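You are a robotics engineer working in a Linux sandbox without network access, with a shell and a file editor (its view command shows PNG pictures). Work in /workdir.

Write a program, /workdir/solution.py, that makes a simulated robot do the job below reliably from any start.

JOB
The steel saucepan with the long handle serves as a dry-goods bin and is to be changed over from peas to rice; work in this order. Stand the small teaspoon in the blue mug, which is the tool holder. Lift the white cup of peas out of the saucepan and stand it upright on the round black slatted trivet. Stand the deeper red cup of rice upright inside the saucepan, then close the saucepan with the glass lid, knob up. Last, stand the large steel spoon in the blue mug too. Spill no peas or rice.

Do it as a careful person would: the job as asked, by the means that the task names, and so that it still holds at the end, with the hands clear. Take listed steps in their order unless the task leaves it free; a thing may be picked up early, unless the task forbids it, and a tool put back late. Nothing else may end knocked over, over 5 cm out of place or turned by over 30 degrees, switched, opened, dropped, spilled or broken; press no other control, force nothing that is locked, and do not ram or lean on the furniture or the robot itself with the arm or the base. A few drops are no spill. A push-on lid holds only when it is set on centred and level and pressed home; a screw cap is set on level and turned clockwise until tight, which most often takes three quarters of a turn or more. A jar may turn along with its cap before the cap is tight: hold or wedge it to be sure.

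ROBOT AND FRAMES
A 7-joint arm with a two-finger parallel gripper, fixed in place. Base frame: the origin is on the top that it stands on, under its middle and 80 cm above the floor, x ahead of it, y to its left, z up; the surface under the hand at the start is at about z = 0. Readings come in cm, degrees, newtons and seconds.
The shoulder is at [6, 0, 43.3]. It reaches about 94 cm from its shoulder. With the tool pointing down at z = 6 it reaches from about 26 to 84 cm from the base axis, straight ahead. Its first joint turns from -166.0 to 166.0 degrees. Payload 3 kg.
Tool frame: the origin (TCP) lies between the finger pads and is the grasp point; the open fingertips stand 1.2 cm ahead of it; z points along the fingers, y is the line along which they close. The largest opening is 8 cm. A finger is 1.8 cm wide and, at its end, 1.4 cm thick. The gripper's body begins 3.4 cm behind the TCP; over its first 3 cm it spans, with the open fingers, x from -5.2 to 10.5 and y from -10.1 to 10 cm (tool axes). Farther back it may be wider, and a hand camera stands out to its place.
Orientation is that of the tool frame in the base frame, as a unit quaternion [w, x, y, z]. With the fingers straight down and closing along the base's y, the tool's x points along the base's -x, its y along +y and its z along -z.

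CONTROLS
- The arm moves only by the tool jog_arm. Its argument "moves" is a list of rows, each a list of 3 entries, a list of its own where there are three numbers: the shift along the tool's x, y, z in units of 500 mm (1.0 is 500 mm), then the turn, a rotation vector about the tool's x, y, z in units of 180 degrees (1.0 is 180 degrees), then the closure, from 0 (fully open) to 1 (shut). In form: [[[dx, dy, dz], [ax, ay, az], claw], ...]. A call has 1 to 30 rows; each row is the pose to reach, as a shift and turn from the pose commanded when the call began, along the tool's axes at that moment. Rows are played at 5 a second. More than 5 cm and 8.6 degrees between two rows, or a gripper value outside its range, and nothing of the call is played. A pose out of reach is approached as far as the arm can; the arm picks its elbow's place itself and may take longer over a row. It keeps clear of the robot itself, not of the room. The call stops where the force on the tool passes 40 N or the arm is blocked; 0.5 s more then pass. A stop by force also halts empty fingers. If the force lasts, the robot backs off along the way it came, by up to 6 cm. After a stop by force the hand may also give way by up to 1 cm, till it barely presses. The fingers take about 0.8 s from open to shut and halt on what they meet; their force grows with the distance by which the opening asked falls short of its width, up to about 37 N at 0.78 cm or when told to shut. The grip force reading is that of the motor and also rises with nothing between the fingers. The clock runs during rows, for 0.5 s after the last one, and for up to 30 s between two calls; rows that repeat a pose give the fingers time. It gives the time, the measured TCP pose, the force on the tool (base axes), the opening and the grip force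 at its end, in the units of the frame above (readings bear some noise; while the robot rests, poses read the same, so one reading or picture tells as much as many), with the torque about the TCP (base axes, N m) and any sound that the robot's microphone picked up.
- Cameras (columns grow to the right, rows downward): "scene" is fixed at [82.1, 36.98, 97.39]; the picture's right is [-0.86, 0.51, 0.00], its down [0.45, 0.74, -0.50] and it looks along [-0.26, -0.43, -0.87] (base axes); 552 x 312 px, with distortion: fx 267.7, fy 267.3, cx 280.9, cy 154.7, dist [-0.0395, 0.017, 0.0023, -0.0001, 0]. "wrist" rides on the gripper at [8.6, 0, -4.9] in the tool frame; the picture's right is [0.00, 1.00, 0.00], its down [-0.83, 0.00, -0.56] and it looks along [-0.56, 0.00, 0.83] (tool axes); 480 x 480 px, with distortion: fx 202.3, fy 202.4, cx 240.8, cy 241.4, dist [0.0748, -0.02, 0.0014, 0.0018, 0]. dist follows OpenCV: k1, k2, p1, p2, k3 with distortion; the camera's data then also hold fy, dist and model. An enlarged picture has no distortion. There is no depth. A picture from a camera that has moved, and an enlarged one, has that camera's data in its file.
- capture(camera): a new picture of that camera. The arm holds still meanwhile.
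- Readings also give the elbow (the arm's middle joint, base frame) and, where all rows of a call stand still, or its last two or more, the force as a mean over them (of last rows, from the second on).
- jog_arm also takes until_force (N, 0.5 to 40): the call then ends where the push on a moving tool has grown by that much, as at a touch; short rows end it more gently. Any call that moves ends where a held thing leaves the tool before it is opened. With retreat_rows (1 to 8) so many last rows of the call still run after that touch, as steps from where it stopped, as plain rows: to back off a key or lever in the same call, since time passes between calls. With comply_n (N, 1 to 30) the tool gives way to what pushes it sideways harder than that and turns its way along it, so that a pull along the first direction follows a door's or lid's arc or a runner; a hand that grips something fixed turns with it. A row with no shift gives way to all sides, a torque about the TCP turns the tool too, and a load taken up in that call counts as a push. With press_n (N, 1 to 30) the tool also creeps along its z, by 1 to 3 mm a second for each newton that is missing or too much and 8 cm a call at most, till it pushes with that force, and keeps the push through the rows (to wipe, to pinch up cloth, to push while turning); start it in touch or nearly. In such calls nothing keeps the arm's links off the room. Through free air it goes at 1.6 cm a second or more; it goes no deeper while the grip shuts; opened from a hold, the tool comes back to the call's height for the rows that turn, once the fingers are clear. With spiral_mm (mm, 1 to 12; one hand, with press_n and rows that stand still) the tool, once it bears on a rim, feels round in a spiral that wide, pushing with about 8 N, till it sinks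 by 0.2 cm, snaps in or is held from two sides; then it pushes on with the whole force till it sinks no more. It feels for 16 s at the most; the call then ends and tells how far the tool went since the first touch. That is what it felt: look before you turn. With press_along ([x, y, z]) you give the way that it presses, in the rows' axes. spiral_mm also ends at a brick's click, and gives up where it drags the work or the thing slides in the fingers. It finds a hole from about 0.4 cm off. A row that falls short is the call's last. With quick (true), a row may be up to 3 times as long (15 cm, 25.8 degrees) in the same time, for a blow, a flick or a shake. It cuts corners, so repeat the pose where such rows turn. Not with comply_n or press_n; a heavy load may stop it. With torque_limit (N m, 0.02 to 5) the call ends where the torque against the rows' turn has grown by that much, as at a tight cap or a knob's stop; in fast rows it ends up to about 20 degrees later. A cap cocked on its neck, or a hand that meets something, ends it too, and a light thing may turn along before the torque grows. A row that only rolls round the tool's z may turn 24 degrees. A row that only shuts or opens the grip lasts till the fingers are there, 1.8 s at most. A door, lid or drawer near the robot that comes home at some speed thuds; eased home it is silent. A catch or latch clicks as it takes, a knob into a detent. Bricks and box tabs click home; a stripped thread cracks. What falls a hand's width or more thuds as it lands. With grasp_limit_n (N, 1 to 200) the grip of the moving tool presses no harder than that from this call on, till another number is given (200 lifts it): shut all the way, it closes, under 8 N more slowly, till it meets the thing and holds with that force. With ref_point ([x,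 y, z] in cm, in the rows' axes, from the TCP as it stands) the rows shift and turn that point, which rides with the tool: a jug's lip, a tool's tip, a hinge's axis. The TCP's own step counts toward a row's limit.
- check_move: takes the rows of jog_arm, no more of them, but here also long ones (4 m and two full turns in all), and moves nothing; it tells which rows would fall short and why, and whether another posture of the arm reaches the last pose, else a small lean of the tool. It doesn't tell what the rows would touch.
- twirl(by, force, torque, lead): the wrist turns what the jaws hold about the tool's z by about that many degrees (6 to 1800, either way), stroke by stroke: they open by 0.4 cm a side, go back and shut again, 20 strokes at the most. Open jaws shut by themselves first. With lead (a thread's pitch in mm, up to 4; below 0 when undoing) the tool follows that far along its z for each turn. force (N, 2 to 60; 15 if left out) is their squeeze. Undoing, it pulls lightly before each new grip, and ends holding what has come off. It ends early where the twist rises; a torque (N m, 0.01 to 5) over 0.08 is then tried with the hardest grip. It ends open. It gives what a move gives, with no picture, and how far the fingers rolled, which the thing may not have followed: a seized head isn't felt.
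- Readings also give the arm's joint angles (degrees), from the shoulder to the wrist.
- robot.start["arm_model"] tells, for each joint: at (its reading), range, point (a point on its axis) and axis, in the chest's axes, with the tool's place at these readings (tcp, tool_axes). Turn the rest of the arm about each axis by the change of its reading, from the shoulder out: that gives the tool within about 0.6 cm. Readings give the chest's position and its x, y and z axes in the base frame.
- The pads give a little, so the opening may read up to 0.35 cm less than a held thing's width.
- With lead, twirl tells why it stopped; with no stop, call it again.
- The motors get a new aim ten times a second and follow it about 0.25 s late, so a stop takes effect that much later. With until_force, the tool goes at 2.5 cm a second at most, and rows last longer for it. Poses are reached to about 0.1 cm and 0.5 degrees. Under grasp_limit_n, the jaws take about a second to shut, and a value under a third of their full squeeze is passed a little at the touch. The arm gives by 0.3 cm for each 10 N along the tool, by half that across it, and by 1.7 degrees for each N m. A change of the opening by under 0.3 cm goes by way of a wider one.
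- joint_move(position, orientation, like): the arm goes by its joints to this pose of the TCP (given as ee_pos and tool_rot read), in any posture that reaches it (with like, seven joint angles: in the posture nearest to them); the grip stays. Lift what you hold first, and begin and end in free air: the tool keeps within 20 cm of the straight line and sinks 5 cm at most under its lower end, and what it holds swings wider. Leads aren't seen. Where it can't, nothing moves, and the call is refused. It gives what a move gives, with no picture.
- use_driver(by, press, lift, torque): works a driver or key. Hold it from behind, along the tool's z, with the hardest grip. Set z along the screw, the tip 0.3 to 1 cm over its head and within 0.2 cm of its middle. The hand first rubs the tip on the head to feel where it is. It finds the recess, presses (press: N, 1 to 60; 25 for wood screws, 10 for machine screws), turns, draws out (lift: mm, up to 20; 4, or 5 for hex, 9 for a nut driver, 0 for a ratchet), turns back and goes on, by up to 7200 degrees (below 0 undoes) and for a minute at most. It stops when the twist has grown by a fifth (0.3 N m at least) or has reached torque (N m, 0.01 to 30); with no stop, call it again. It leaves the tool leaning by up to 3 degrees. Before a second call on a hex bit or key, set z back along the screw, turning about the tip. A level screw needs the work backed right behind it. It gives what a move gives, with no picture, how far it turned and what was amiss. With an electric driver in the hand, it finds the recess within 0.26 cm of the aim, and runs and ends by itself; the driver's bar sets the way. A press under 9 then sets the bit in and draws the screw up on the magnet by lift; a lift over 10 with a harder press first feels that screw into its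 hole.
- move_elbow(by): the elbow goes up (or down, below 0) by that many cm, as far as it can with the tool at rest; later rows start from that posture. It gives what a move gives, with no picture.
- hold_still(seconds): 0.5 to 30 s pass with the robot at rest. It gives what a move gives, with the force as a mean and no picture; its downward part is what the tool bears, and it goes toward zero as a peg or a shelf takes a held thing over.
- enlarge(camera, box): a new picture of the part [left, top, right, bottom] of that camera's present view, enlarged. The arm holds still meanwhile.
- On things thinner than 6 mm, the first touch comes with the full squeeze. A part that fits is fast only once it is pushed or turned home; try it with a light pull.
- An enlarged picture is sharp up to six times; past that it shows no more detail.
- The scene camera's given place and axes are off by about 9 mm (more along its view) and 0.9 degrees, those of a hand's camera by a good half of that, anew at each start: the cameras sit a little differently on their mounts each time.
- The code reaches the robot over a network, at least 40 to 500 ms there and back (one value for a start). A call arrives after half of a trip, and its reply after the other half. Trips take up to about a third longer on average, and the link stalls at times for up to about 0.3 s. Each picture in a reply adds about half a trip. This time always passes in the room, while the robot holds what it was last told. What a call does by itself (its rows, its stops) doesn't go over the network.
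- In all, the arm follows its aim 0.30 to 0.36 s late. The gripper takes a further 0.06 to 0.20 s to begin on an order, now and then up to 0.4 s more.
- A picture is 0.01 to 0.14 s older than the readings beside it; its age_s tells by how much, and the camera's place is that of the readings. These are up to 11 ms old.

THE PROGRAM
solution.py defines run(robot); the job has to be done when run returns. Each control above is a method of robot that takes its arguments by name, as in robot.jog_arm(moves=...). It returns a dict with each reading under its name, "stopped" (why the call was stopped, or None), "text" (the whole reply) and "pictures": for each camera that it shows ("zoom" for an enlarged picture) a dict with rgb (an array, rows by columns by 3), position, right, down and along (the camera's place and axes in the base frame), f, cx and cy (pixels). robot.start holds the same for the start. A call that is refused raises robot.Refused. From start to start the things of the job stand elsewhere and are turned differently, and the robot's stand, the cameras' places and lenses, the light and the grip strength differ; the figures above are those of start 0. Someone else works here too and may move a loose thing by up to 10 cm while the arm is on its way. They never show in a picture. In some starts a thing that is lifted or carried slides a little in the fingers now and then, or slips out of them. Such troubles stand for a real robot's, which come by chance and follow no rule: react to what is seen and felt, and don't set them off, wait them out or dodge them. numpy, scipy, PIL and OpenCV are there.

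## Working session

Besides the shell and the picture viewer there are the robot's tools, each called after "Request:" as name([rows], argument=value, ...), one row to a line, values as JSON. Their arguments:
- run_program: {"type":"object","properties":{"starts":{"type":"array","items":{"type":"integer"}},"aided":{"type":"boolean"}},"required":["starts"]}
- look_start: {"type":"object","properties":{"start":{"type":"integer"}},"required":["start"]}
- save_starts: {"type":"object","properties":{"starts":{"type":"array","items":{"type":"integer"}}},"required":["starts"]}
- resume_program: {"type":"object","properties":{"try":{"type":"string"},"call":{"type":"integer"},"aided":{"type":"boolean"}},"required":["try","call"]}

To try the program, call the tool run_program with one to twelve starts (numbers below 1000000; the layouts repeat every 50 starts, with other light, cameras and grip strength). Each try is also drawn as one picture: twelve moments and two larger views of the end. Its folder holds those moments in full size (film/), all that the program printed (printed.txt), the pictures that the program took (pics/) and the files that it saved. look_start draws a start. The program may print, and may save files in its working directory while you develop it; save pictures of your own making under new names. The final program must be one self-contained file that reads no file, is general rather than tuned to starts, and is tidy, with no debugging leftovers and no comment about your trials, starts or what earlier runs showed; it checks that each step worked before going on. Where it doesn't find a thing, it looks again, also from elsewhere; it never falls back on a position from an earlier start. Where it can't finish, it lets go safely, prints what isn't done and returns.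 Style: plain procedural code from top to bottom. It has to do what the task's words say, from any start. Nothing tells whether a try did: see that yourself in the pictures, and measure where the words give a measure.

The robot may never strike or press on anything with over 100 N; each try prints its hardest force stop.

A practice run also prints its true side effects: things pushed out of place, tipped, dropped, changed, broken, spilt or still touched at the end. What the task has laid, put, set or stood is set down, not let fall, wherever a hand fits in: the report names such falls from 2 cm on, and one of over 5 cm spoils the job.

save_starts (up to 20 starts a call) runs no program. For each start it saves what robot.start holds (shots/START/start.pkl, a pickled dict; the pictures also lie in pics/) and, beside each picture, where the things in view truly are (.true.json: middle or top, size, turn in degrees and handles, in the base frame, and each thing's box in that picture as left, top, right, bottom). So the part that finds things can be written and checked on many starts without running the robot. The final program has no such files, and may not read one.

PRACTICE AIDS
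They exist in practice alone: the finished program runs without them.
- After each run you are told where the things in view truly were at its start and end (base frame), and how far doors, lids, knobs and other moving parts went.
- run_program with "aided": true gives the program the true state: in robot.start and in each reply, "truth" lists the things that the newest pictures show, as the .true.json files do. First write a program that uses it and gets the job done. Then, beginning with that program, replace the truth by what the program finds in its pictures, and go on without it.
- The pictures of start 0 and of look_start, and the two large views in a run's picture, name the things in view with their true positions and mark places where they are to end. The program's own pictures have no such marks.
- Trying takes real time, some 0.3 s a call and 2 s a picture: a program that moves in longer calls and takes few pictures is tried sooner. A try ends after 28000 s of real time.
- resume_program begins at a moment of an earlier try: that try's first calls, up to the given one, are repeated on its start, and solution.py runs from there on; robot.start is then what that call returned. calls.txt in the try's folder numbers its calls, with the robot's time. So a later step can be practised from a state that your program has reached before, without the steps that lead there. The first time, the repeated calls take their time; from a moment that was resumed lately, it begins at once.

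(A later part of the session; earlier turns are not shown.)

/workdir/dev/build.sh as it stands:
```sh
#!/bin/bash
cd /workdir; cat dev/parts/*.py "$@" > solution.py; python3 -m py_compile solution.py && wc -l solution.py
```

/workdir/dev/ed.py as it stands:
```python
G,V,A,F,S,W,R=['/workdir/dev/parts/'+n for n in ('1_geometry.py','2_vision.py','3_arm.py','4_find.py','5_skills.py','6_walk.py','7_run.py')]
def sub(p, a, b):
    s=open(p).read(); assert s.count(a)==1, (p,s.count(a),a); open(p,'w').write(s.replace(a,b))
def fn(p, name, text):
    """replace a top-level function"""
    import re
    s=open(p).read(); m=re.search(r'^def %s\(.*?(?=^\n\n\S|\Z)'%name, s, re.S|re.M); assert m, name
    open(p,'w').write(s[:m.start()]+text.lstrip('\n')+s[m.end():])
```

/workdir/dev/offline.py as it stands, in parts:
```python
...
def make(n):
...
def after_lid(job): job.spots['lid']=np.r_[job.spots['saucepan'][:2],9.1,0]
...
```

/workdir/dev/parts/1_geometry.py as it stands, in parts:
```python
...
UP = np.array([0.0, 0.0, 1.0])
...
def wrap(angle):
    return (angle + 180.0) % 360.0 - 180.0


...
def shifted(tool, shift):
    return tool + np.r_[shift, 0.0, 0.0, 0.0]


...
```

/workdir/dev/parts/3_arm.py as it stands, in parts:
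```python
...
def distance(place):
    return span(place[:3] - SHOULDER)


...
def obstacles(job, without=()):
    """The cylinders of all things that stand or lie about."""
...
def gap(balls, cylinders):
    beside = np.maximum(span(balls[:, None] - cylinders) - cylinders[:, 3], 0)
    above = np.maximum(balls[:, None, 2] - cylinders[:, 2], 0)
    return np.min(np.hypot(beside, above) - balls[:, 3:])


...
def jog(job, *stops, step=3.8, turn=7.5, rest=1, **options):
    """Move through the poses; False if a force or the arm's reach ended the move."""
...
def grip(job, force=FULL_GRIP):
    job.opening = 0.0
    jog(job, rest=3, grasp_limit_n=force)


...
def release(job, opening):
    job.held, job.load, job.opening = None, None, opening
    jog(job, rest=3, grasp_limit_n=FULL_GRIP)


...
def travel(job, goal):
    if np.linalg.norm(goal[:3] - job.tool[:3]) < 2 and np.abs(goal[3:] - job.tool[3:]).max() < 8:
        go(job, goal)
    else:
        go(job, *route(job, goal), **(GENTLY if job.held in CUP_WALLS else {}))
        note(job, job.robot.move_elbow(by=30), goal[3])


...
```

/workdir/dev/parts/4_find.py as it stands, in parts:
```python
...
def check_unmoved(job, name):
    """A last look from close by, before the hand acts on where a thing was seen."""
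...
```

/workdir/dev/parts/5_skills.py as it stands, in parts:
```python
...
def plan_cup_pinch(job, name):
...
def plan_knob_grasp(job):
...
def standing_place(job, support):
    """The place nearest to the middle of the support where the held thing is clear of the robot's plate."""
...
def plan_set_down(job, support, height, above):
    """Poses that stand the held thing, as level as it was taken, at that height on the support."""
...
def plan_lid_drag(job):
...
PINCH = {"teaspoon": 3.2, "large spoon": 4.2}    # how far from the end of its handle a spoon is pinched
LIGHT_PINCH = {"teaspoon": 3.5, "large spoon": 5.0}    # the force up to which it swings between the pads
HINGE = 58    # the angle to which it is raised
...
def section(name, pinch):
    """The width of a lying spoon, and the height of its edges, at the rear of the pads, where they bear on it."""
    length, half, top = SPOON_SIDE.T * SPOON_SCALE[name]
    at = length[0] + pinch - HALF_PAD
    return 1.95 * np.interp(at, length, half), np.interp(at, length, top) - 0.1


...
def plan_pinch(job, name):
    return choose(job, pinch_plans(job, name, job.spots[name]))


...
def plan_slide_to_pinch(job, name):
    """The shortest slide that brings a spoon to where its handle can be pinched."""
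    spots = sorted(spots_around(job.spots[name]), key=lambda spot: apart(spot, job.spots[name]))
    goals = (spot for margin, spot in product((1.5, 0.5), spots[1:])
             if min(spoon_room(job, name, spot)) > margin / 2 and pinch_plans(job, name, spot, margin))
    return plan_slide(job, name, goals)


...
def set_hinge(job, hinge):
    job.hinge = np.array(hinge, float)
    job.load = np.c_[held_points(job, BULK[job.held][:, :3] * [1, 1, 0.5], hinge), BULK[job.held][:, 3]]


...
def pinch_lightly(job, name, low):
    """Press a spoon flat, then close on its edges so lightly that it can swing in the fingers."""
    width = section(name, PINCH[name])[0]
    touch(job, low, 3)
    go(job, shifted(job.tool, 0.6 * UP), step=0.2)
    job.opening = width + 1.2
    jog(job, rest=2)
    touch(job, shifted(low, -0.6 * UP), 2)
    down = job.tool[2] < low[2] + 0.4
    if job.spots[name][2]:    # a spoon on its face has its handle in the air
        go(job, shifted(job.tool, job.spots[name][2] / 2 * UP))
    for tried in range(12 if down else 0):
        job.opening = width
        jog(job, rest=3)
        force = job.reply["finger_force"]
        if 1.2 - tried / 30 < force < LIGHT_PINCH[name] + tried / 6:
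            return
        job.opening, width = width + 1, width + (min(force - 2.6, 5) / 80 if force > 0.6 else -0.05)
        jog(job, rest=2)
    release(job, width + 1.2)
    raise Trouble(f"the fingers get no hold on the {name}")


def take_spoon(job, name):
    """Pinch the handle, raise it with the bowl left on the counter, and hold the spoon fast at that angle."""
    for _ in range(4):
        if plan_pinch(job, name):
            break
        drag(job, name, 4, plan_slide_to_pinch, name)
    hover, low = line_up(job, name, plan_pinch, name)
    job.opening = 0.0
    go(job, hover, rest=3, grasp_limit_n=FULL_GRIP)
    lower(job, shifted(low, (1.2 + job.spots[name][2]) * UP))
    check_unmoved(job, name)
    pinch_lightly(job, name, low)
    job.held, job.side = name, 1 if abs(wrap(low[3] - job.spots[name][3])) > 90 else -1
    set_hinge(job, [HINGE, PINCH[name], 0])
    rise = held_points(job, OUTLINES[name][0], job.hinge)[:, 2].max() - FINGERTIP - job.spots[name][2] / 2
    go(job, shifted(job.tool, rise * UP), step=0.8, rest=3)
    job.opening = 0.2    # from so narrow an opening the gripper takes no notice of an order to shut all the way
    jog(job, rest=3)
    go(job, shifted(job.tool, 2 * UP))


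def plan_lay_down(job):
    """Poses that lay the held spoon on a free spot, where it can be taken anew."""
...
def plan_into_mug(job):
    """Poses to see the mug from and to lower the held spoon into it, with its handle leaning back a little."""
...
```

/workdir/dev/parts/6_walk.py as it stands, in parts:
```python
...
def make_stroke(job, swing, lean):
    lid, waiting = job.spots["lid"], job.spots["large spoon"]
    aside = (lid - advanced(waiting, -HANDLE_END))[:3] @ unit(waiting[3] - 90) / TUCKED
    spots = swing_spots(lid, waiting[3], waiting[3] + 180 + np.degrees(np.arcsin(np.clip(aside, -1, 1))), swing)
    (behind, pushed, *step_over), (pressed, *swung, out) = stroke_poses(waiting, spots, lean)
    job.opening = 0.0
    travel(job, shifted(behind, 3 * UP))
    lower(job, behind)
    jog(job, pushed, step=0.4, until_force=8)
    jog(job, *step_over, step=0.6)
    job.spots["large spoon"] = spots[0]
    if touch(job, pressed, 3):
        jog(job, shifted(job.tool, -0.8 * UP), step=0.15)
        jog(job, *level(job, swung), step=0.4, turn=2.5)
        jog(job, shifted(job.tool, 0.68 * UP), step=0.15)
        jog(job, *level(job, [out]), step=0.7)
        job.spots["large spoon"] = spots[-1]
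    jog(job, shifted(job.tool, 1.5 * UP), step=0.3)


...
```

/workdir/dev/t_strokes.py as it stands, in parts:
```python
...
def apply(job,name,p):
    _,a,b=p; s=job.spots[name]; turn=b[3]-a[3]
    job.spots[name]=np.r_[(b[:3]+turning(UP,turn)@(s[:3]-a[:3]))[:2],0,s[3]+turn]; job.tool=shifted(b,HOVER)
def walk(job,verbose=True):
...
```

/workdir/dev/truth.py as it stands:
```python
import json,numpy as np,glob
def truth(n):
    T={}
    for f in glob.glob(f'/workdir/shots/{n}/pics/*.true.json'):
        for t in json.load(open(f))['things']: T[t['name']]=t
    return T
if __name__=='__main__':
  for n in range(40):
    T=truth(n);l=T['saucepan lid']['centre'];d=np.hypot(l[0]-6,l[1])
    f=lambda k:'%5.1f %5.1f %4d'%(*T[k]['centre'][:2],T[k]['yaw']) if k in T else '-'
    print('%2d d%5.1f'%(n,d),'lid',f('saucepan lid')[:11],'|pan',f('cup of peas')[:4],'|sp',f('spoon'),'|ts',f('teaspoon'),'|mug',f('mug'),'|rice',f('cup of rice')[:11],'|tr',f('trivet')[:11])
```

```bash
cd /workdir; python3 - <<'E'
import sys; sys.path.insert(0,'dev')
from ed import *
sub(S,'''    job.opening = 0.2    # from so narrow an opening the gripper takes no notice of an order to shut all the way
    jog(job, rest=3)
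''','''    grip(job, 25)    # from so narrow an opening the gripper heeds an order to shut only if it comes with a force
''')
sub(S,'''LIGHT_PINCH = {"teaspoon": 3.5, "large spoon": 5.0}''','''LIGHT_PINCH = {"teaspoon": 3.8, "large spoon": 5.0}''')
sub(S,"    width = section(name, PINCH[name])[0]\n","    width = 0.93 * section(name, PINCH[name])[0]\n")
sub(S,"    job.opening = width + 1.2\n    jog(job, rest=2)","    job.opening = width + 1.3\n    jog(job, rest=2)")
sub(S,"if 1.2 - tried / 30 < force < LIGHT_PINCH[name] + tried / 6:","if 2 - tried / 15 < force < LIGHT_PINCH[name] + tried / 8:")
sub(S,"(min(force - 2.6, 5) / 80 if force > 0.6 else -0.05)","(min(force - 3, 5) / 80 if force > 0.6 else -0.05)")
sub(S,"    release(job, width + 1.2)\n","    release(job, width + 1.3)\n")
sub(W,'''    travel(job, shifted(behind, 3 * UP))
''','''    travel(job, shifted(behind, 3 * UP))
    check_unmoved(job, "lid")
    check_unmoved(job, "large spoon")
''')
E
cat > dev/t_plans.py <<'E'
import sys,time; sys.path.insert(0,'/workdir/dev')
from offline import *
from t_strokes import walk, apply
def spoon(job,name):
    out=''
    for k in range(4):
        p=plan_pinch(job,name)
        if p: break
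        q=plan_slide_to_pinch(job,name)
        if not q: return out+'X'
        apply(job,name,q); out+='s'
    else: return out+'LOOP'
    job.held=name; job.side=1 if abs(wrap(p[1][3]-job.spots[name][3]))>90 else -1; set_hinge(job,[HINGE,PINCH[name],0]); job.reply={'grip_width':.8}
    out+='p%+d'%job.side+(' mug' if plan_into_mug(job) else ' NOMUG'+(' lay' if plan_lay_down(job) else ' NOLAY')); job.held=None
    return out
def carry(job,name,poses,support,h,w):
    if not poses: return 'X'
    job.held=name; job.grasp=(poses[-1],job.spots[name]); job.reply={'grip_width':w}
    p=plan_set_down(job,support,h,5); job.spots[name]=np.r_[standing_place(job,support)[:2],h,0]; job.held=None
    return 'ok' if p else 'NOSET'
for n in map(int,sys.argv[1:]):
    t=time.time(); job=make(n); o=[spoon(job,'teaspoon')]; job.spots.pop('teaspoon'); job.in_mug=['teaspoon']
    o.append(carry(job,'pea cup',plan_cup_pinch(job,'pea cup'),'trivet',1.8,.4)); o.append(carry(job,'rice cup',plan_cup_pinch(job,'rice cup'),'saucepan',.5,.4))
    s=''
    for k in range(6):
        if distance(job.spots['lid'])>90 and not plan_lid_drag(job): ok,c,_=walk(job); s+='w%d '%c
        if plan_knob_grasp(job): break
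        p=plan_lid_drag(job)
        if not p: s+='NODRAG'; break
        job.spots['lid']=job.spots['lid']+np.r_[(p[2]-p[1])[:2],0,0]; s+='d(%.1f) '%gap(np.array([[*job.spots['lid'][:3],9]]),obstacles(job,['lid']))
    o.append(s+carry(job,'lid',plan_knob_grasp(job),'saucepan',9.1,3.8) if 'NO' not in s else s); after_lid(job)
    o.append(spoon(job,'large spoon')); print(n,' | '.join(o),round(time.time()-t),flush=True)
E
dev/build.sh dev/log.py; (timeout 560 python3 -W ignore dev/t_plans.py $(seq 0 2 39) > /tmp/a.txt 2>&1 & timeout 560 python3 -W ignore dev/t_plans.py $(seq 1 2 39) > /tmp/b.txt 2>&1; wait); sort -n /tmp/a.txt /tmp/b.txt
```

```text
1369 solution.py
0 sp-1 mug | ok | ok | ok | p+1 mug 2
1 p-1 mug | ok | ok | ok | p-1 mug 0
2 p-1 mug | ok | ok | w0 NODRAG | sp-1 mug 1
3 p-1 mug | ok | ok | d(9.2) ok | p-1 mug 1
4 p-1 mug | ok | ok | w8 ok | p-1 mug 24
5 sp-1 mug | ok | ok | w14 ok | p-1 mug 35
6 p-1 mug | ok | ok | d(4.0) ok | sp-1 mug 1
7 p-1 mug | ok | ok | w7 ok | p-1 mug 20
8 p+1 mug | ok | ok | d(8.8) ok | p-1 mug 1
9 p-1 mug | ok | ok | ok | sp+1 mug 2
10 sp+1 mug | ok | ok | d(9.9) ok | sp-1 mug 2
11 p-1 mug | ok | ok | ok | sp-1 mug 1
12 sp-1 mug | ok | ok | w11 ok | p-1 mug 32
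13 p-1 mug | ok | ok | d(12.7) ok | p-1 mug 1
14 p-1 mug | ok | ok | w13 ok | p-1 mug 27
15 sp-1 mug | ok | ok | ok | p-1 mug 1
16 p-1 mug | ok | ok | d(1.6) ok | sp-1 mug 1
17 p-1 mug | ok | ok | ok | sp-1 mug 1
18 p-1 mug | ok | ok | w8 ok | p-1 mug 23
19 sp-1 mug | ok | ok | w10 ok | p-1 mug 28
20 p-1 mug | ok | ok | ok | p-1 mug 0
21 p-1 mug | ok | ok | d(5.3) ok | p-1 mug 0
22 p+1 mug | ok | ok | w9 ok | p-1 mug 25
23 p-1 mug | ok | ok | d(10.3) ok | sp-1 mug 2
24 p-1 mug | ok | ok | ok | sp-1 mug 2
25 p-1 mug | ok | ok | w9 ok | p-1 mug 22
26 p-1 mug | ok | ok | ok | p-1 mug 0
27 sp-1 mug | ok | ok | w16 ok | sp-1 mug 35
28 sp-1 mug | ok | ok | w19 ok | sp-1 mug 35
29 p+1 mug | ok | ok | d(8.3) ok | p-1 mug 1
30 p-1 mug | ok | ok | d(16.3) ok | sp-1 mug 2
31 p-1 mug | ok | ok | w13 ok | p-1 mug 34
32 p-1 mug | ok | ok | w11 ok | p-1 mug 30
33 p-1 mug | ok | ok | w13 ok | p-1 mug 33
34 p-1 mug | ok | ok | d(9.1) ok | p+1 mug 1
35 p-1 mug | ok | ok | d(7.6) ok | sp-1 mug 2
36 p-1 mug | ok | ok | w7 ok | p-1 mug 19
37 p-1 mug | ok | ok | w19 d(0.9) ok | sp-1 mug 36
38 p-1 mug | ok | ok | d(15.3) ok | p-1 mug 0
39 p-1 mug | ok | ok | ok | p-1 mug 0
```

Request:
run_program(starts=[29,30,33,34,35,36,38,39,15,5], aided=true)

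```text
start 29: the program ran to its end; ended at 416 s after 186 calls; force stops 0; side effects: none; picture: runs/066_start29/film.png
truly, at the start (base frame, cm): teaspoon middle [75.2, 4.6, 0.7], turned 91.0 degrees; mug middle [74.8, -16.1, 4.8], turned 87.0 degrees; cup of peas middle [57.0, -19.0, 4.3], turned 180.0 degrees; trivet middle [32.4, 5.1, 0.9], turned 146.0 degrees; cup of rice middle [41.0, -13.0, 4.3], turned 180.0 degrees; saucepan middle [57.0, -27.3, 4.9], turned -90.0 degrees; saucepan lid middle [95.6, 1.2, 2.9], turned -152.0 degrees; spoon middle [56.3, 5.1, 0.9], turned -98.0 degrees
truly, at the end (base frame, cm): teaspoon middle [73.5, -15.5, 7.4], turned -61.0 degrees; mug middle [74.8, -16.1, 4.8], turned 87.0 degrees; cup of peas middle [32.4, 5.2, 5.6], turned 179.0 degrees; trivet middle [32.4, 5.1, 0.9], turned 146.0 degrees; cup of rice middle [57.0, -19.0, 4.8], turned 180.0 degrees; saucepan middle [57.0, -27.3, 4.9], turned -90.0 degrees; saucepan lid middle [56.8, -19.1, 12.0], turned -154.0 degrees; spoon middle [72.4, -17.3, 8.5], turned -17.0 degrees; garlic bulb middle [88.0, -21.0, 4.4], turned -160.0 degrees; mortar middle [75.0, -38.0, 4.3], turned 180.0 degrees; carrot middle [98.0, -31.0, 3.4], turned -172.0 degrees; wooden board middle [98.0, -25.0, 0.9], turned -178.0 degrees; peeled quail egg middle [88.8, -43.3, 1.7], turned 0.0 degrees; steel bowl middle [65.0, -52.0, 4.3], turned 180.0 degrees; peeled quail egg middle [93.2, -43.3, 1.7], turned -162.0 degrees; peeled quail egg middle [88.8, -46.8, 1.7], turned -17.0 degrees
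truly, parts that move: left burner knob turns from 0 (shut) to 160 (open) degrees: 0 at the start, 0 to 0 on the way, 0 at the end; right pot cupboard door turns from 0 (shut) to 108 (open) degrees: 0 at the start, 0 to 0 on the way, 0 at the end

start 30: the program ran to its end; ended at 607 s after 300 calls; force stops 0; side effects: none; picture: runs/066_start30/film.png
truly, at the start (base frame, cm): teaspoon middle [75.0, 4.3, 0.7], turned -30.0 degrees; mug middle [62.9, -22.8, 4.8], turned -180.0 degrees; cup of peas middle [47.0, -19.0, 4.3], turned 180.0 degrees; trivet middle [25.4, 4.5, 0.9], turned -180.0 degrees; cup of rice middle [29.7, -18.1, 4.3], turned -137.0 degrees; saucepan middle [47.0, -27.3, 4.9], turned -90.0 degrees; saucepan lid middle [92.7, 0.6, 2.9], turned -91.0 degrees; spoon middle [53.3, -4.4, 0.9], turned -15.0 degrees
truly, at the end (base frame, cm): teaspoon middle [66.4, -24.0, 7.1], turned 156.0 degrees; mug middle [62.9, -22.8, 4.8], turned -180.0 degrees; cup of peas middle [25.6, 4.6, 5.6], turned 102.0 degrees; trivet middle [25.4, 4.5, 0.9], turned -180.0 degrees; cup of rice middle [46.9, -18.8, 4.8], turned -139.0 degrees; saucepan middle [47.0, -27.3, 4.9], turned -90.0 degrees; saucepan lid middle [47.0, -19.0, 12.0], turned -125.0 degrees; spoon middle [67.5, -23.4, 8.4], turned 150.0 degrees; garlic bulb middle [78.0, -21.0, 4.4], turned -160.0 degrees; mortar middle [65.0, -38.0, 4.3], turned 180.0 degrees; carrot middle [88.0, -31.0, 3.4], turned -172.0 degrees; wooden board middle [88.0, -25.0, 0.9], turned -178.0 degrees; peeled quail egg middle [78.8, -43.3, 1.7], turned 0.0 degrees; peeled quail egg middle [83.2, -43.3, 1.7], turned -162.0 degrees; peeled quail egg middle [78.8, -46.7, 1.7], turned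 -17.0 degrees; steel bowl middle [55.0, -52.0, 4.3], turned 180.0 degrees
truly, parts that move: left pot cupboard door turns from 0 (shut) to 108 (open) degrees: 0 at the start, 0 to 0 on the way, 0 at the end; left burner knob turns from 0 (shut) to 160 (open) degrees: 0 at the start, 0 to 0 on the way, 0 at the end; right pot cupboard door turns from 0 (shut) to 108 (open) degrees: 0 at the start, 0 to 0 on the way, 0 at the end
Trouble: the teaspoon slipped out of the fingers.
Trouble: the pea cup slipped out of the fingers.
Trouble: the large spoon does not go down onto the mug's floor.

start 33: the program ran to its end; ended at 1741 s after 835 calls; force stops 2, the hardest at 40 N; side effects: none; picture: runs/066_start33/film.png
truly, at the start (base frame, cm): teaspoon middle [63.2, 3.4, 0.7], turned 7.0 degrees; mug middle [79.0, -19.8, 4.8], turned -71.0 degrees; cup of peas middle [62.0, -19.0, 4.3], turned 180.0 degrees; trivet middle [30.6, 3.9, 0.9], turned 79.0 degrees; cup of rice middle [46.0, -13.0, 4.3], turned 180.0 degrees; saucepan middle [62.0, -27.3, 4.9], turned -90.0 degrees; saucepan lid middle [113.4, 2.0, 2.9], turned -151.0 degrees; spoon middle [68.1, -5.3, 0.9], turned 2.0 degrees; left burner knob middle [20.0, -18.9, 5.1], turned to 0.0 degrees (shut 0.0, open 160.0); aluminium pot middle [20.0, -41.5, 18.4], turned 180.0 degrees; quail egg middle [19.4, -41.9, 17.7], turned 29.0 degrees; quail egg middle [19.6, -44.6, 19.0], turned -111.0 degrees; skimmer middle [11.3, -38.5, 24.2], turned 149.0 degrees
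truly, at the end (base frame, cm): teaspoon middle [75.6, -17.4, 7.5], turned -15.0 degrees; mug middle [79.0, -19.8, 4.8], turned -71.0 degrees; cup of peas middle [30.5, 3.8, 5.6], turned -47.0 degrees; trivet middle [30.6, 3.9, 0.9], turned 79.0 degrees; cup of rice middle [61.9, -18.9, 4.8], turned 45.0 degrees; saucepan middle [62.0, -27.3, 4.9], turned -90.0 degrees; saucepan lid middle [61.9, -19.3, 12.0], turned -118.0 degrees; spoon middle [76.1, -17.6, 9.6], turned -15.0 degrees; garlic bulb middle [93.0, -21.0, 4.4], turned -160.0 degrees; mortar middle [80.0, -38.0, 4.3], turned 180.0 degrees; carrot middle [103.0, -31.0, 3.4], turned -172.0 degrees; wooden board middle [103.0, -25.0, 0.9], turned -178.0 degrees; peeled quail egg middle [93.8, -43.3, 1.7], turned 0.0 degrees; steel bowl middle [70.0, -52.0, 4.3], turned 180.0 degrees; peeled quail egg middle [93.8, -46.8, 1.7], turned -17.0 degrees; peeled quail egg middle [98.2, -43.3, 1.7], turned -162.0 degrees
truly, parts that move: left burner knob turns from 0 (shut) to 160 (open) degrees: 0 at the start, 0 to 0 on the way, 0 at the end; right pot cupboard door turns from 0 (shut) to 108 (open) degrees: 0 at the start, 0 to 0 on the way, 0 at the end; top counter unit drawer slides from 0 (shut) to 475 (open) mm: 0 at the start, 0 to 0 on the way, 0 at the end; left pot cupboard door turns from 0 (shut) to 108 (open) degrees: 0 at the start, 0 to 0 on the way, 0 at the end
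Trouble: the teaspoon slipped out of the fingers.
Trouble: the large spoon has moved.
Trouble: the lid slipped out of the fingers.

start 34: the program ran to its end; ended at 357 s after 198 calls; force stops 0; side effects: none; picture: runs/066_start34/film.png
truly, at the start (base frame, cm): teaspoon middle [74.1, 5.2, 0.7], turned 85.0 degrees; mug middle [80.0, -22.8, 4.8], turned -90.0 degrees; cup of peas middle [62.0, -19.0, 4.3], turned 180.0 degrees; trivet middle [26.8, 4.9, 0.9], turned 44.0 degrees; cup of rice middle [45.8, -11.5, 4.3], turned 1.0 degrees; saucepan middle [62.0, -27.3, 4.9], turned -90.0 degrees; saucepan lid middle [96.9, 1.9, 2.9], turned 77.0 degrees; spoon middle [60.8, 5.8, 0.9], turned 95.0 degrees; left burner knob middle [20.0, -18.9, 5.1], turned to 0.0 degrees (shut 0.0, open 160.0); aluminium pot middle [20.0, -41.5, 18.4], turned -180.0 degrees; quail egg middle [24.0, -46.0, 18.0], turned -51.0 degrees; quail egg middle [21.8, -45.9, 20.0], turned 25.0 degrees; quail egg middle [19.6, -44.5, 19.0], turned -111.0 degrees; skimmer middle [11.3, -38.5, 24.2], turned 149.0 degrees
truly, at the end (base frame, cm): teaspoon middle [77.7, -20.4, 7.1], turned -17.0 degrees; mug middle [80.0, -22.8, 4.8], turned -90.0 degrees; cup of peas middle [27.0, 5.0, 5.6], turned 150.0 degrees; trivet middle [26.8, 4.9, 0.9], turned 44.0 degrees; cup of rice middle [62.0, -19.0, 4.8], turned 0.0 degrees; saucepan middle [62.0, -27.3, 4.9], turned -90.0 degrees; saucepan lid middle [62.0, -19.1, 12.0], turned 75.0 degrees; spoon middle [77.5, -20.1, 9.5], turned -15.0 degrees; garlic bulb middle [93.0, -21.0, 4.4], turned -160.0 degrees; mortar middle [80.0, -38.0, 4.3], turned 180.0 degrees; carrot middle [103.0, -31.0, 3.4], turned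 -172.0 degrees; wooden board middle [103.0, -25.0, 0.9], turned -178.0 degrees; peeled quail egg middle [93.8, -43.3, 1.7], turned 0.0 degrees; peeled quail egg middle [98.2, -43.3, 1.7], turned -162.0 degrees; peeled quail egg middle [93.8, -46.7, 1.7], turned -17.0 degrees; steel bowl middle [70.0, -52.0, 4.3], turned 180.0 degrees
truly, parts that move: left burner knob turns from 0 (shut) to 160 (open) degrees: 0 at the start, 0 to 0 on the way, 0 at the end; right pot cupboard door turns from 0 (shut) to 108 (open) degrees: 0 at the start, 0 to 0 on the way, 0 at the end; left pot cupboard door turns from 0 (shut) to 108 (open) degrees: 0 at the start, 0 to 0 on the way, 0 at the end; top counter unit drawer slides from 0 (shut) to 475 (open) mm: 0 at the start, 0 to 0 on the way, 0 at the end

start 35: the program ran to its end; ended at 482 s after 263 calls; force stops 0; side effects: none; picture: runs/066_start35/film.png
truly, at the start (base frame, cm): teaspoon middle [57.3, 7.7, 0.7], turned 157.0 degrees; mug middle [74.2, -19.4, 4.8], turned -82.0 degrees; cup of peas middle [57.0, -19.0, 4.3], turned 180.0 degrees; trivet middle [27.0, 4.2, 0.9], turned -119.0 degrees; cup of rice middle [41.2, -20.3, 4.3], turned -78.0 degrees; saucepan middle [57.0, -27.3, 4.9], turned -90.0 degrees; saucepan lid middle [97.9, 0.4, 2.9], turned -115.0 degrees; spoon middle [59.7, -0.1, 0.9], turned 180.0 degrees; quail egg middle [19.7, -42.7, 18.5], turned -31.0 degrees; quail egg middle [17.2, -40.8, 18.1], turned -32.0 degrees; quail egg middle [16.8, -45.9, 20.0], turned 25.0 degrees; aluminium pot middle [15.0, -41.5, 18.4], turned 180.0 degrees; quail egg middle [17.0, -43.7, 17.5], turned -151.0 degrees; quail egg middle [18.9, -46.0, 18.0], turned -51.0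 degrees; quail egg middle [14.6, -44.6, 19.0], turned -111.0 degrees; quail egg middle [14.4, -41.9, 17.7], turned 29.0 degrees
truly, at the end (base frame, cm): teaspoon middle [71.3, -17.2, 7.3], turned -15.0 degrees; mug middle [74.2, -19.4, 4.8], turned -82.0 degrees; cup of peas middle [27.1, 4.1, 5.6], turned 150.0 degrees; trivet middle [27.0, 4.2, 0.9], turned -119.0 degrees; cup of rice middle [56.9, -19.2, 4.8], turned -66.0 degrees; saucepan middle [57.0, -27.3, 4.9], turned -90.0 degrees; saucepan lid middle [56.9, -19.2, 12.0], turned -115.0 degrees; spoon middle [71.6, -17.2, 9.3], turned -16.0 degrees; garlic bulb middle [88.0, -21.0, 4.4], turned -160.0 degrees; mortar middle [75.0, -38.0, 4.3], turned 180.0 degrees; carrot middle [98.0, -31.0, 3.4], turned -172.0 degrees; wooden board middle [98.0, -25.0, 0.9], turned -178.0 degrees; peeled quail egg middle [88.8, -43.3, 1.7], turned 0.0 degrees; steel bowl middle [65.0, -52.0, 4.3], turned 180.0 degrees; peeled quail egg middle [88.8, -46.8, 1.7], turned -17.0 degrees; peeled quail egg middle [93.2, -43.3, 1.7], turned -162.0 degrees
truly, parts that move: right pot cupboard door turns from 0 (shut) to 108 (open) degrees: 0 at the start, 0 to 0 on the way, 0 at the end; left pot cupboard door turns from 0 (shut) to 108 (open) degrees: 0 at the start, 0 to 0 on the way, 0 at the end; left burner knob turns from 0 (shut) to 160 (open) degrees: 0 at the start, 0 to 0 on the way, 0 at the end; top counter unit drawer slides from 0 (shut) to 475 (open) mm: 0 at the start, 0 to 0 on the way, 0 at the end
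Trouble: the teaspoon slipped out of the fingers.
Trouble: the hand finds no way to the teaspoon.

start 36: the program ran to its end; ended at 1338 s after 614 calls; force stops 0; side effects: none; picture: runs/066_start36/film.png
truly, at the start (base frame, cm): teaspoon middle [75.7, 9.8, 0.7], turned -158.0 degrees; mug middle [85.0, -22.8, 4.8], turned -90.0 degrees; cup of peas middle [67.0, -19.0, 4.3], turned 180.0 degrees; trivet middle [26.8, 1.6, 0.9], turned -105.0 degrees; cup of rice middle [49.9, -24.4, 4.3], turned -20.0 degrees; saucepan middle [67.0, -27.4, 4.9], turned -90.0 degrees; saucepan lid middle [102.5, 2.8, 2.9], turned -96.0 degrees; spoon middle [55.9, 2.3, 0.9], turned -119.0 degrees
truly, at the end (base frame, cm): teaspoon middle [80.1, -18.8, 6.5], turned 177.0 degrees; mug middle [85.0, -22.8, 4.8], turned -90.0 degrees; cup of peas middle [26.8, 1.7, 5.6], turned 134.0 degrees; trivet middle [26.8, 1.6, 0.9], turned -105.0 degrees; cup of rice middle [67.0, -19.1, 4.8], turned -6.0 degrees; saucepan middle [67.0, -27.3, 4.9], turned -90.0 degrees; saucepan lid middle [66.8, -19.1, 12.0], turned -69.0 degrees; spoon middle [82.2, -20.2, 9.4], turned -15.0 degrees; garlic bulb middle [98.0, -21.0, 4.4], turned -160.0 degrees; mortar middle [85.0, -38.0, 4.3], turned 180.0 degrees; carrot middle [108.0, -31.0, 3.4], turned -172.0 degrees; wooden board middle [108.0, -25.0, 0.9], turned -178.0 degrees; peeled quail egg middle [98.8, -43.3, 1.7], turned 0.0 degrees; steel bowl middle [75.0, -52.0, 4.3], turned 180.0 degrees; peeled quail egg middle [98.8, -46.8, 1.7], turned -17.0 degrees; peeled quail egg middle [103.2, -43.3, 1.7], turned -162.0 degrees
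truly, parts that move: left burner knob turns from 0 (shut) to 160 (open) degrees: 0 at the start, 0 to 0 on the way, 0 at the end; right pot cupboard door turns from 0 (shut) to 108 (open) degrees: 0 at the start, 0 to 0 on the way, 0 at the end; left pot cupboard door turns from 0 (shut) to 108 (open) degrees: 0 at the start, 0 to 0 on the way, 0 at the end; top counter unit drawer slides from 0 (shut) to 475 (open) mm: 0 at the start, 0 to 0 on the way, 0 at the end; second counter unit drawer slides from 0 (shut) to 475 (open) mm: 0 at the start, 0 to 0 on the way, 0 at the end
Trouble: the fingers get no hold on the teaspoon.
Trouble: the teaspoon does not go down onto the mug's floor.
Trouble: the teaspoon slipped out of the fingers.
Trouble: the teaspoon does not go down onto the mug's floor.
Trouble: the teaspoon does not go down onto the mug's floor.
Trouble: the teaspoon does not go down onto the mug's floor.
Trouble: the teaspoon does not go down onto the mug's floor.

start 38: the program ran to its end; ended at 367 s after 206 calls; force stops 0; side effects: none; picture: runs/066_start38/film.png
truly, at the start (base frame, cm): teaspoon middle [73.0, 7.2, 0.7], turned 98.0 degrees; mug middle [73.6, -21.5, 4.8], turned -3.0 degrees; cup of peas middle [57.0, -19.0, 4.3], turned 180.0 degrees; trivet middle [26.4, -5.1, 0.9], turned 142.0 degrees; cup of rice middle [39.3, -29.9, 4.3], turned 70.0 degrees; saucepan middle [57.0, -27.3, 4.9], turned -90.0 degrees; saucepan lid middle [93.8, 5.0, 2.9], turned -142.0 degrees; spoon middle [54.5, 7.7, 0.9], turned 25.0 degrees; quail egg middle [19.7, -42.7, 18.5], turned -31.0 degrees; quail egg middle [16.8, -45.9, 20.0], turned 25.0 degrees; aluminium pot middle [15.0, -41.5, 18.4], turned -180.0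 degrees; quail egg middle [14.6, -44.5, 19.0], turned -111.0 degrees; quail egg middle [12.9, -46.3, 20.3], turned -171.0 degrees; quail egg middle [12.1, -44.4, 18.3], turned 93.0 degrees; skimmer middle [6.3, -38.5, 24.2], turned 149.0 degrees; pan support middle [13.7, -41.5, 11.0], turned 180.0 degrees
truly, at the end (base frame, cm): teaspoon middle [69.3, -20.5, 7.4], turned -18.0 degrees; mug middle [73.6, -21.5, 4.8], turned -3.0 degrees; cup of peas middle [26.5, -5.2, 5.6], turned -28.0 degrees; trivet middle [26.4, -5.1, 0.9], turned 142.0 degrees; cup of rice middle [57.0, -19.0, 4.8], turned 99.0 degrees; saucepan middle [57.0, -27.3, 4.9], turned -90.0 degrees; saucepan lid middle [56.8, -19.0, 12.0], turned -157.0 degrees; spoon middle [69.5, -20.8, 9.4], turned -17.0 degrees; mortar middle [75.0, -38.0, 4.3], turned 180.0 degrees; garlic bulb middle [88.0, -21.0, 4.4], turned -160.0 degrees; carrot middle [98.0, -31.0, 3.4], turned -172.0 degrees; steel bowl middle [65.0, -52.0, 4.3], turned 180.0 degrees; wooden board middle [98.0, -25.0, 0.9], turned -178.0 degrees; peeled quail egg middle [88.8, -43.3, 1.7], turned 0.0 degrees; peeled quail egg middle [88.8, -46.7, 1.7], turned -17.0 degrees; peeled quail egg middle [93.2, -43.3, 1.7], turned -162.0 degrees
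truly, parts that move: left pot cupboard door turns from 0 (shut) to 108 (open) degrees: 0 at the start, 0 to 0 on the way, 0 at the end; right pot cupboard door turns from 0 (shut) to 108 (open) degrees: 0 at the start, 0 to 0 on the way, 0 at the end; left burner knob turns from 0 (shut) to 160 (open) degrees: 0 at the start, 0 to 0 on the way, 0 at the end; top counter unit drawer slides from 0 (shut) to 475 (open) mm: 0 at the start, 0 to 0 on the way, 0 at the end
Trouble: the teaspoon has moved.

start 39: the program ran to its end; ended at 435 s after 257 calls; force stops 0; side effects: none; picture: runs/066_start39/film.png
truly, at the start (base frame, cm): teaspoon middle [70.1, 11.6, 0.7], turned 2.0 degrees; mug middle [79.3, -24.1, 4.8], turned -84.0 degrees; cup of peas middle [62.0, -19.0, 4.3], turned 180.0 degrees; trivet middle [26.5, -0.6, 0.9], turned -39.0 degrees; cup of rice middle [44.7, -21.7, 4.3], turned -80.0 degrees; saucepan middle [62.0, -27.3, 4.9], turned -90.0 degrees; saucepan lid middle [91.5, 3.0, 2.9], turned 144.0 degrees; spoon middle [52.8, 2.9, 0.9], turned -72.0 degrees
truly, at the end (base frame, cm): teaspoon middle [76.4, -21.5, 7.4], turned -18.0 degrees; mug middle [79.3, -24.1, 4.8], turned -84.0 degrees; cup of peas middle [26.6, -0.5, 5.6], turned 105.0 degrees; trivet middle [26.5, -0.6, 0.9], turned -39.0 degrees; cup of rice middle [61.8, -19.2, 4.8], turned -66.0 degrees; saucepan middle [62.0, -27.3, 4.9], turned -90.0 degrees; saucepan lid middle [61.8, -19.0, 12.0], turned 141.0 degrees; spoon middle [76.9, -21.5, 9.5], turned -17.0 degrees; mortar middle [80.0, -38.0, 4.3], turned 180.0 degrees; garlic bulb middle [93.0, -21.0, 4.4], turned -160.0 degrees; carrot middle [103.0, -31.0, 3.4], turned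 -172.0 degrees; wooden board middle [103.0, -25.0, 0.9], turned -178.0 degrees; peeled quail egg middle [93.8, -43.3, 1.7], turned 0.0 degrees; steel bowl middle [70.0, -52.0, 4.3], turned 180.0 degrees; peeled quail egg middle [93.8, -46.8, 1.7], turned -17.0 degrees; peeled quail egg middle [98.2, -43.3, 1.7], turned -162.0 degrees
truly, parts that move: right pot cupboard door turns from 0 (shut) to 108 (open) degrees: 0 at the start, 0 to 0 on the way, 0 at the end; left burner knob turns from 0 (shut) to 160 (open) degrees: 0 at the start, 0 to 0 on the way, 0 at the end; top counter unit drawer slides from 0 (shut) to 475 (open) mm: 0 at the start, 0 to 0 on the way, 0 at the end; left pot cupboard door turns from 0 (shut) to 108 (open) degrees: 0 at the start, 0 to 0 on the way, 0 at the end
Trouble: the fingers get no hold on the teaspoon.
Trouble: the arm was held up (out of reach).
Trouble: the hand finds no way to the trivet.

start 15: the program ran to its end; ended at 457 s after 258 calls; force stops 0; side effects: none; picture: runs/066_start15/film.png
truly, at the start (base frame, cm): teaspoon middle [54.9, 0.2, 0.7], turned -4.0 degrees; mug middle [64.0, -19.5, 4.8], turned 83.0 degrees; cup of peas middle [47.0, -19.0, 4.3], turned 180.0 degrees; trivet middle [26.8, 6.0, 0.9], turned 91.0 degrees; cup of rice middle [29.4, -23.8, 4.3], turned -30.0 degrees; saucepan middle [47.0, -27.3, 4.9], turned -90.0 degrees; saucepan lid middle [85.4, 3.1, 2.9], turned -76.0 degrees; spoon middle [56.6, 9.0, 0.9], turned -7.0 degrees
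truly, at the end (base frame, cm): teaspoon middle [61.6, -19.8, 7.4], turned -36.0 degrees; mug middle [64.0, -19.5, 4.8], turned 83.0 degrees; cup of peas middle [27.0, 6.0, 5.6], turned 150.0 degrees; trivet middle [26.8, 6.0, 0.9], turned 91.0 degrees; cup of rice middle [46.9, -19.1, 4.8], turned -17.0 degrees; saucepan middle [47.0, -27.3, 4.9], turned -90.0 degrees; saucepan lid middle [46.7, -19.1, 12.0], turned -76.0 degrees; spoon middle [61.1, -20.4, 9.1], turned -20.0 degrees; garlic bulb middle [78.0, -21.0, 4.4], turned -160.0 degrees; mortar middle [65.0, -38.0, 4.3], turned 180.0 degrees; carrot middle [88.0, -31.0, 3.4], turned -172.0 degrees; wooden board middle [88.0, -25.0, 0.9], turned -178.0 degrees; peeled quail egg middle [78.8, -43.3, 1.7], turned 0.0 degrees; steel bowl middle [55.0, -52.0, 4.3], turned 180.0 degrees; peeled quail egg middle [78.8, -46.7, 1.7], turned -17.0 degrees; peeled quail egg middle [83.2, -43.3, 1.7], turned -162.0 degrees
truly, parts that move: left burner knob turns from 0 (shut) to 160 (open) degrees: 0 at the start, 0 to 0 on the way, 0 at the end
Trouble: the teaspoon does not go down onto the mug's floor.
Trouble: the teaspoon does not go down onto the mug's floor.

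start 5: the program ran to its end; ended at 1646 s after 788 calls; force stops 0; side effects: none; picture: runs/066_start5/film.png
truly, at the start (base frame, cm): teaspoon middle [84.1, 4.9, 0.7], turned 88.0 degrees; mug middle [85.0, -22.8, 4.8], turned -90.0 degrees; cup of peas middle [67.0, -19.0, 4.3], turned 180.0 degrees; trivet middle [33.8, -7.7, 0.9], turned -8.0 degrees; cup of rice middle [49.4, -26.3, 4.3], turned 153.0 degrees; saucepan middle [67.0, -27.4, 4.9], turned -90.0 degrees; saucepan lid middle [115.3, 2.8, 2.9], turned 55.0 degrees; spoon middle [69.7, -0.1, 0.9], turned 180.0 degrees; quail egg middle [27.2, -40.8, 18.1], turned -32.0 degrees; quail egg middle [29.7, -42.7, 18.5], turned -31.0 degrees; aluminium pot middle [25.0, -41.5, 18.4], turned 180.0 degrees; quail egg middle [24.4, -41.9, 17.7], turned 29.0 degrees; quail egg middle [27.0, -43.7, 17.5], turned -151.0 degrees; skimmer middle [16.3, -38.5, 24.2], turned 149.0 degrees; quail egg middle [26.8, -45.9, 20.0], turned 25.0 degrees; left burner knob middle [25.0, -18.9, 5.1], turned to 0.0 degrees (shut 0.0, open 160.0)
truly, at the end (base frame, cm): teaspoon middle [83.7, -18.5, 7.4], turned -61.0 degrees; mug middle [85.0, -22.8, 4.8], turned -90.0 degrees; trivet middle [33.8, -7.7, 0.9], turned -8.0 degrees; cup of rice middle [67.1, -18.7, 4.8], turned 165.0 degrees; saucepan middle [67.0, -27.3, 4.9], turned -90.0 degrees; saucepan lid middle [66.9, -19.2, 12.0], turned 103.0 degrees; spoon middle [82.2, -20.3, 9.2], turned -16.0 degrees; garlic bulb middle [98.0, -21.0, 4.4], turned -160.0 degrees; mortar middle [85.0, -38.0, 4.3], turned 180.0 degrees; carrot middle [108.0, -31.0, 3.4], turned -172.0 degrees; wooden board middle [108.0, -25.0, 0.9], turned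 -178.0 degrees; peeled quail egg middle [98.8, -43.3, 1.7], turned 0.0 degrees; steel bowl middle [75.0, -52.0, 4.3], turned 180.0 degrees; peeled quail egg middle [98.8, -46.8, 1.7], turned -17.0 degrees; peeled quail egg middle [103.2, -43.3, 1.7], turned -162.0 degrees; yellow dish middle [101.0, -45.0, 1.5], turned 180.0 degrees
truly, parts that move: left burner knob turns from 0 (shut) to 160 (open) degrees: 0 at the start, 0 to 0 on the way, 0 at the end
Trouble: the teaspoon slipped out of the fingers.
Trouble: the hand finds no way to the teaspoon.
Trouble: the teaspoon slipped out of the fingers.
```

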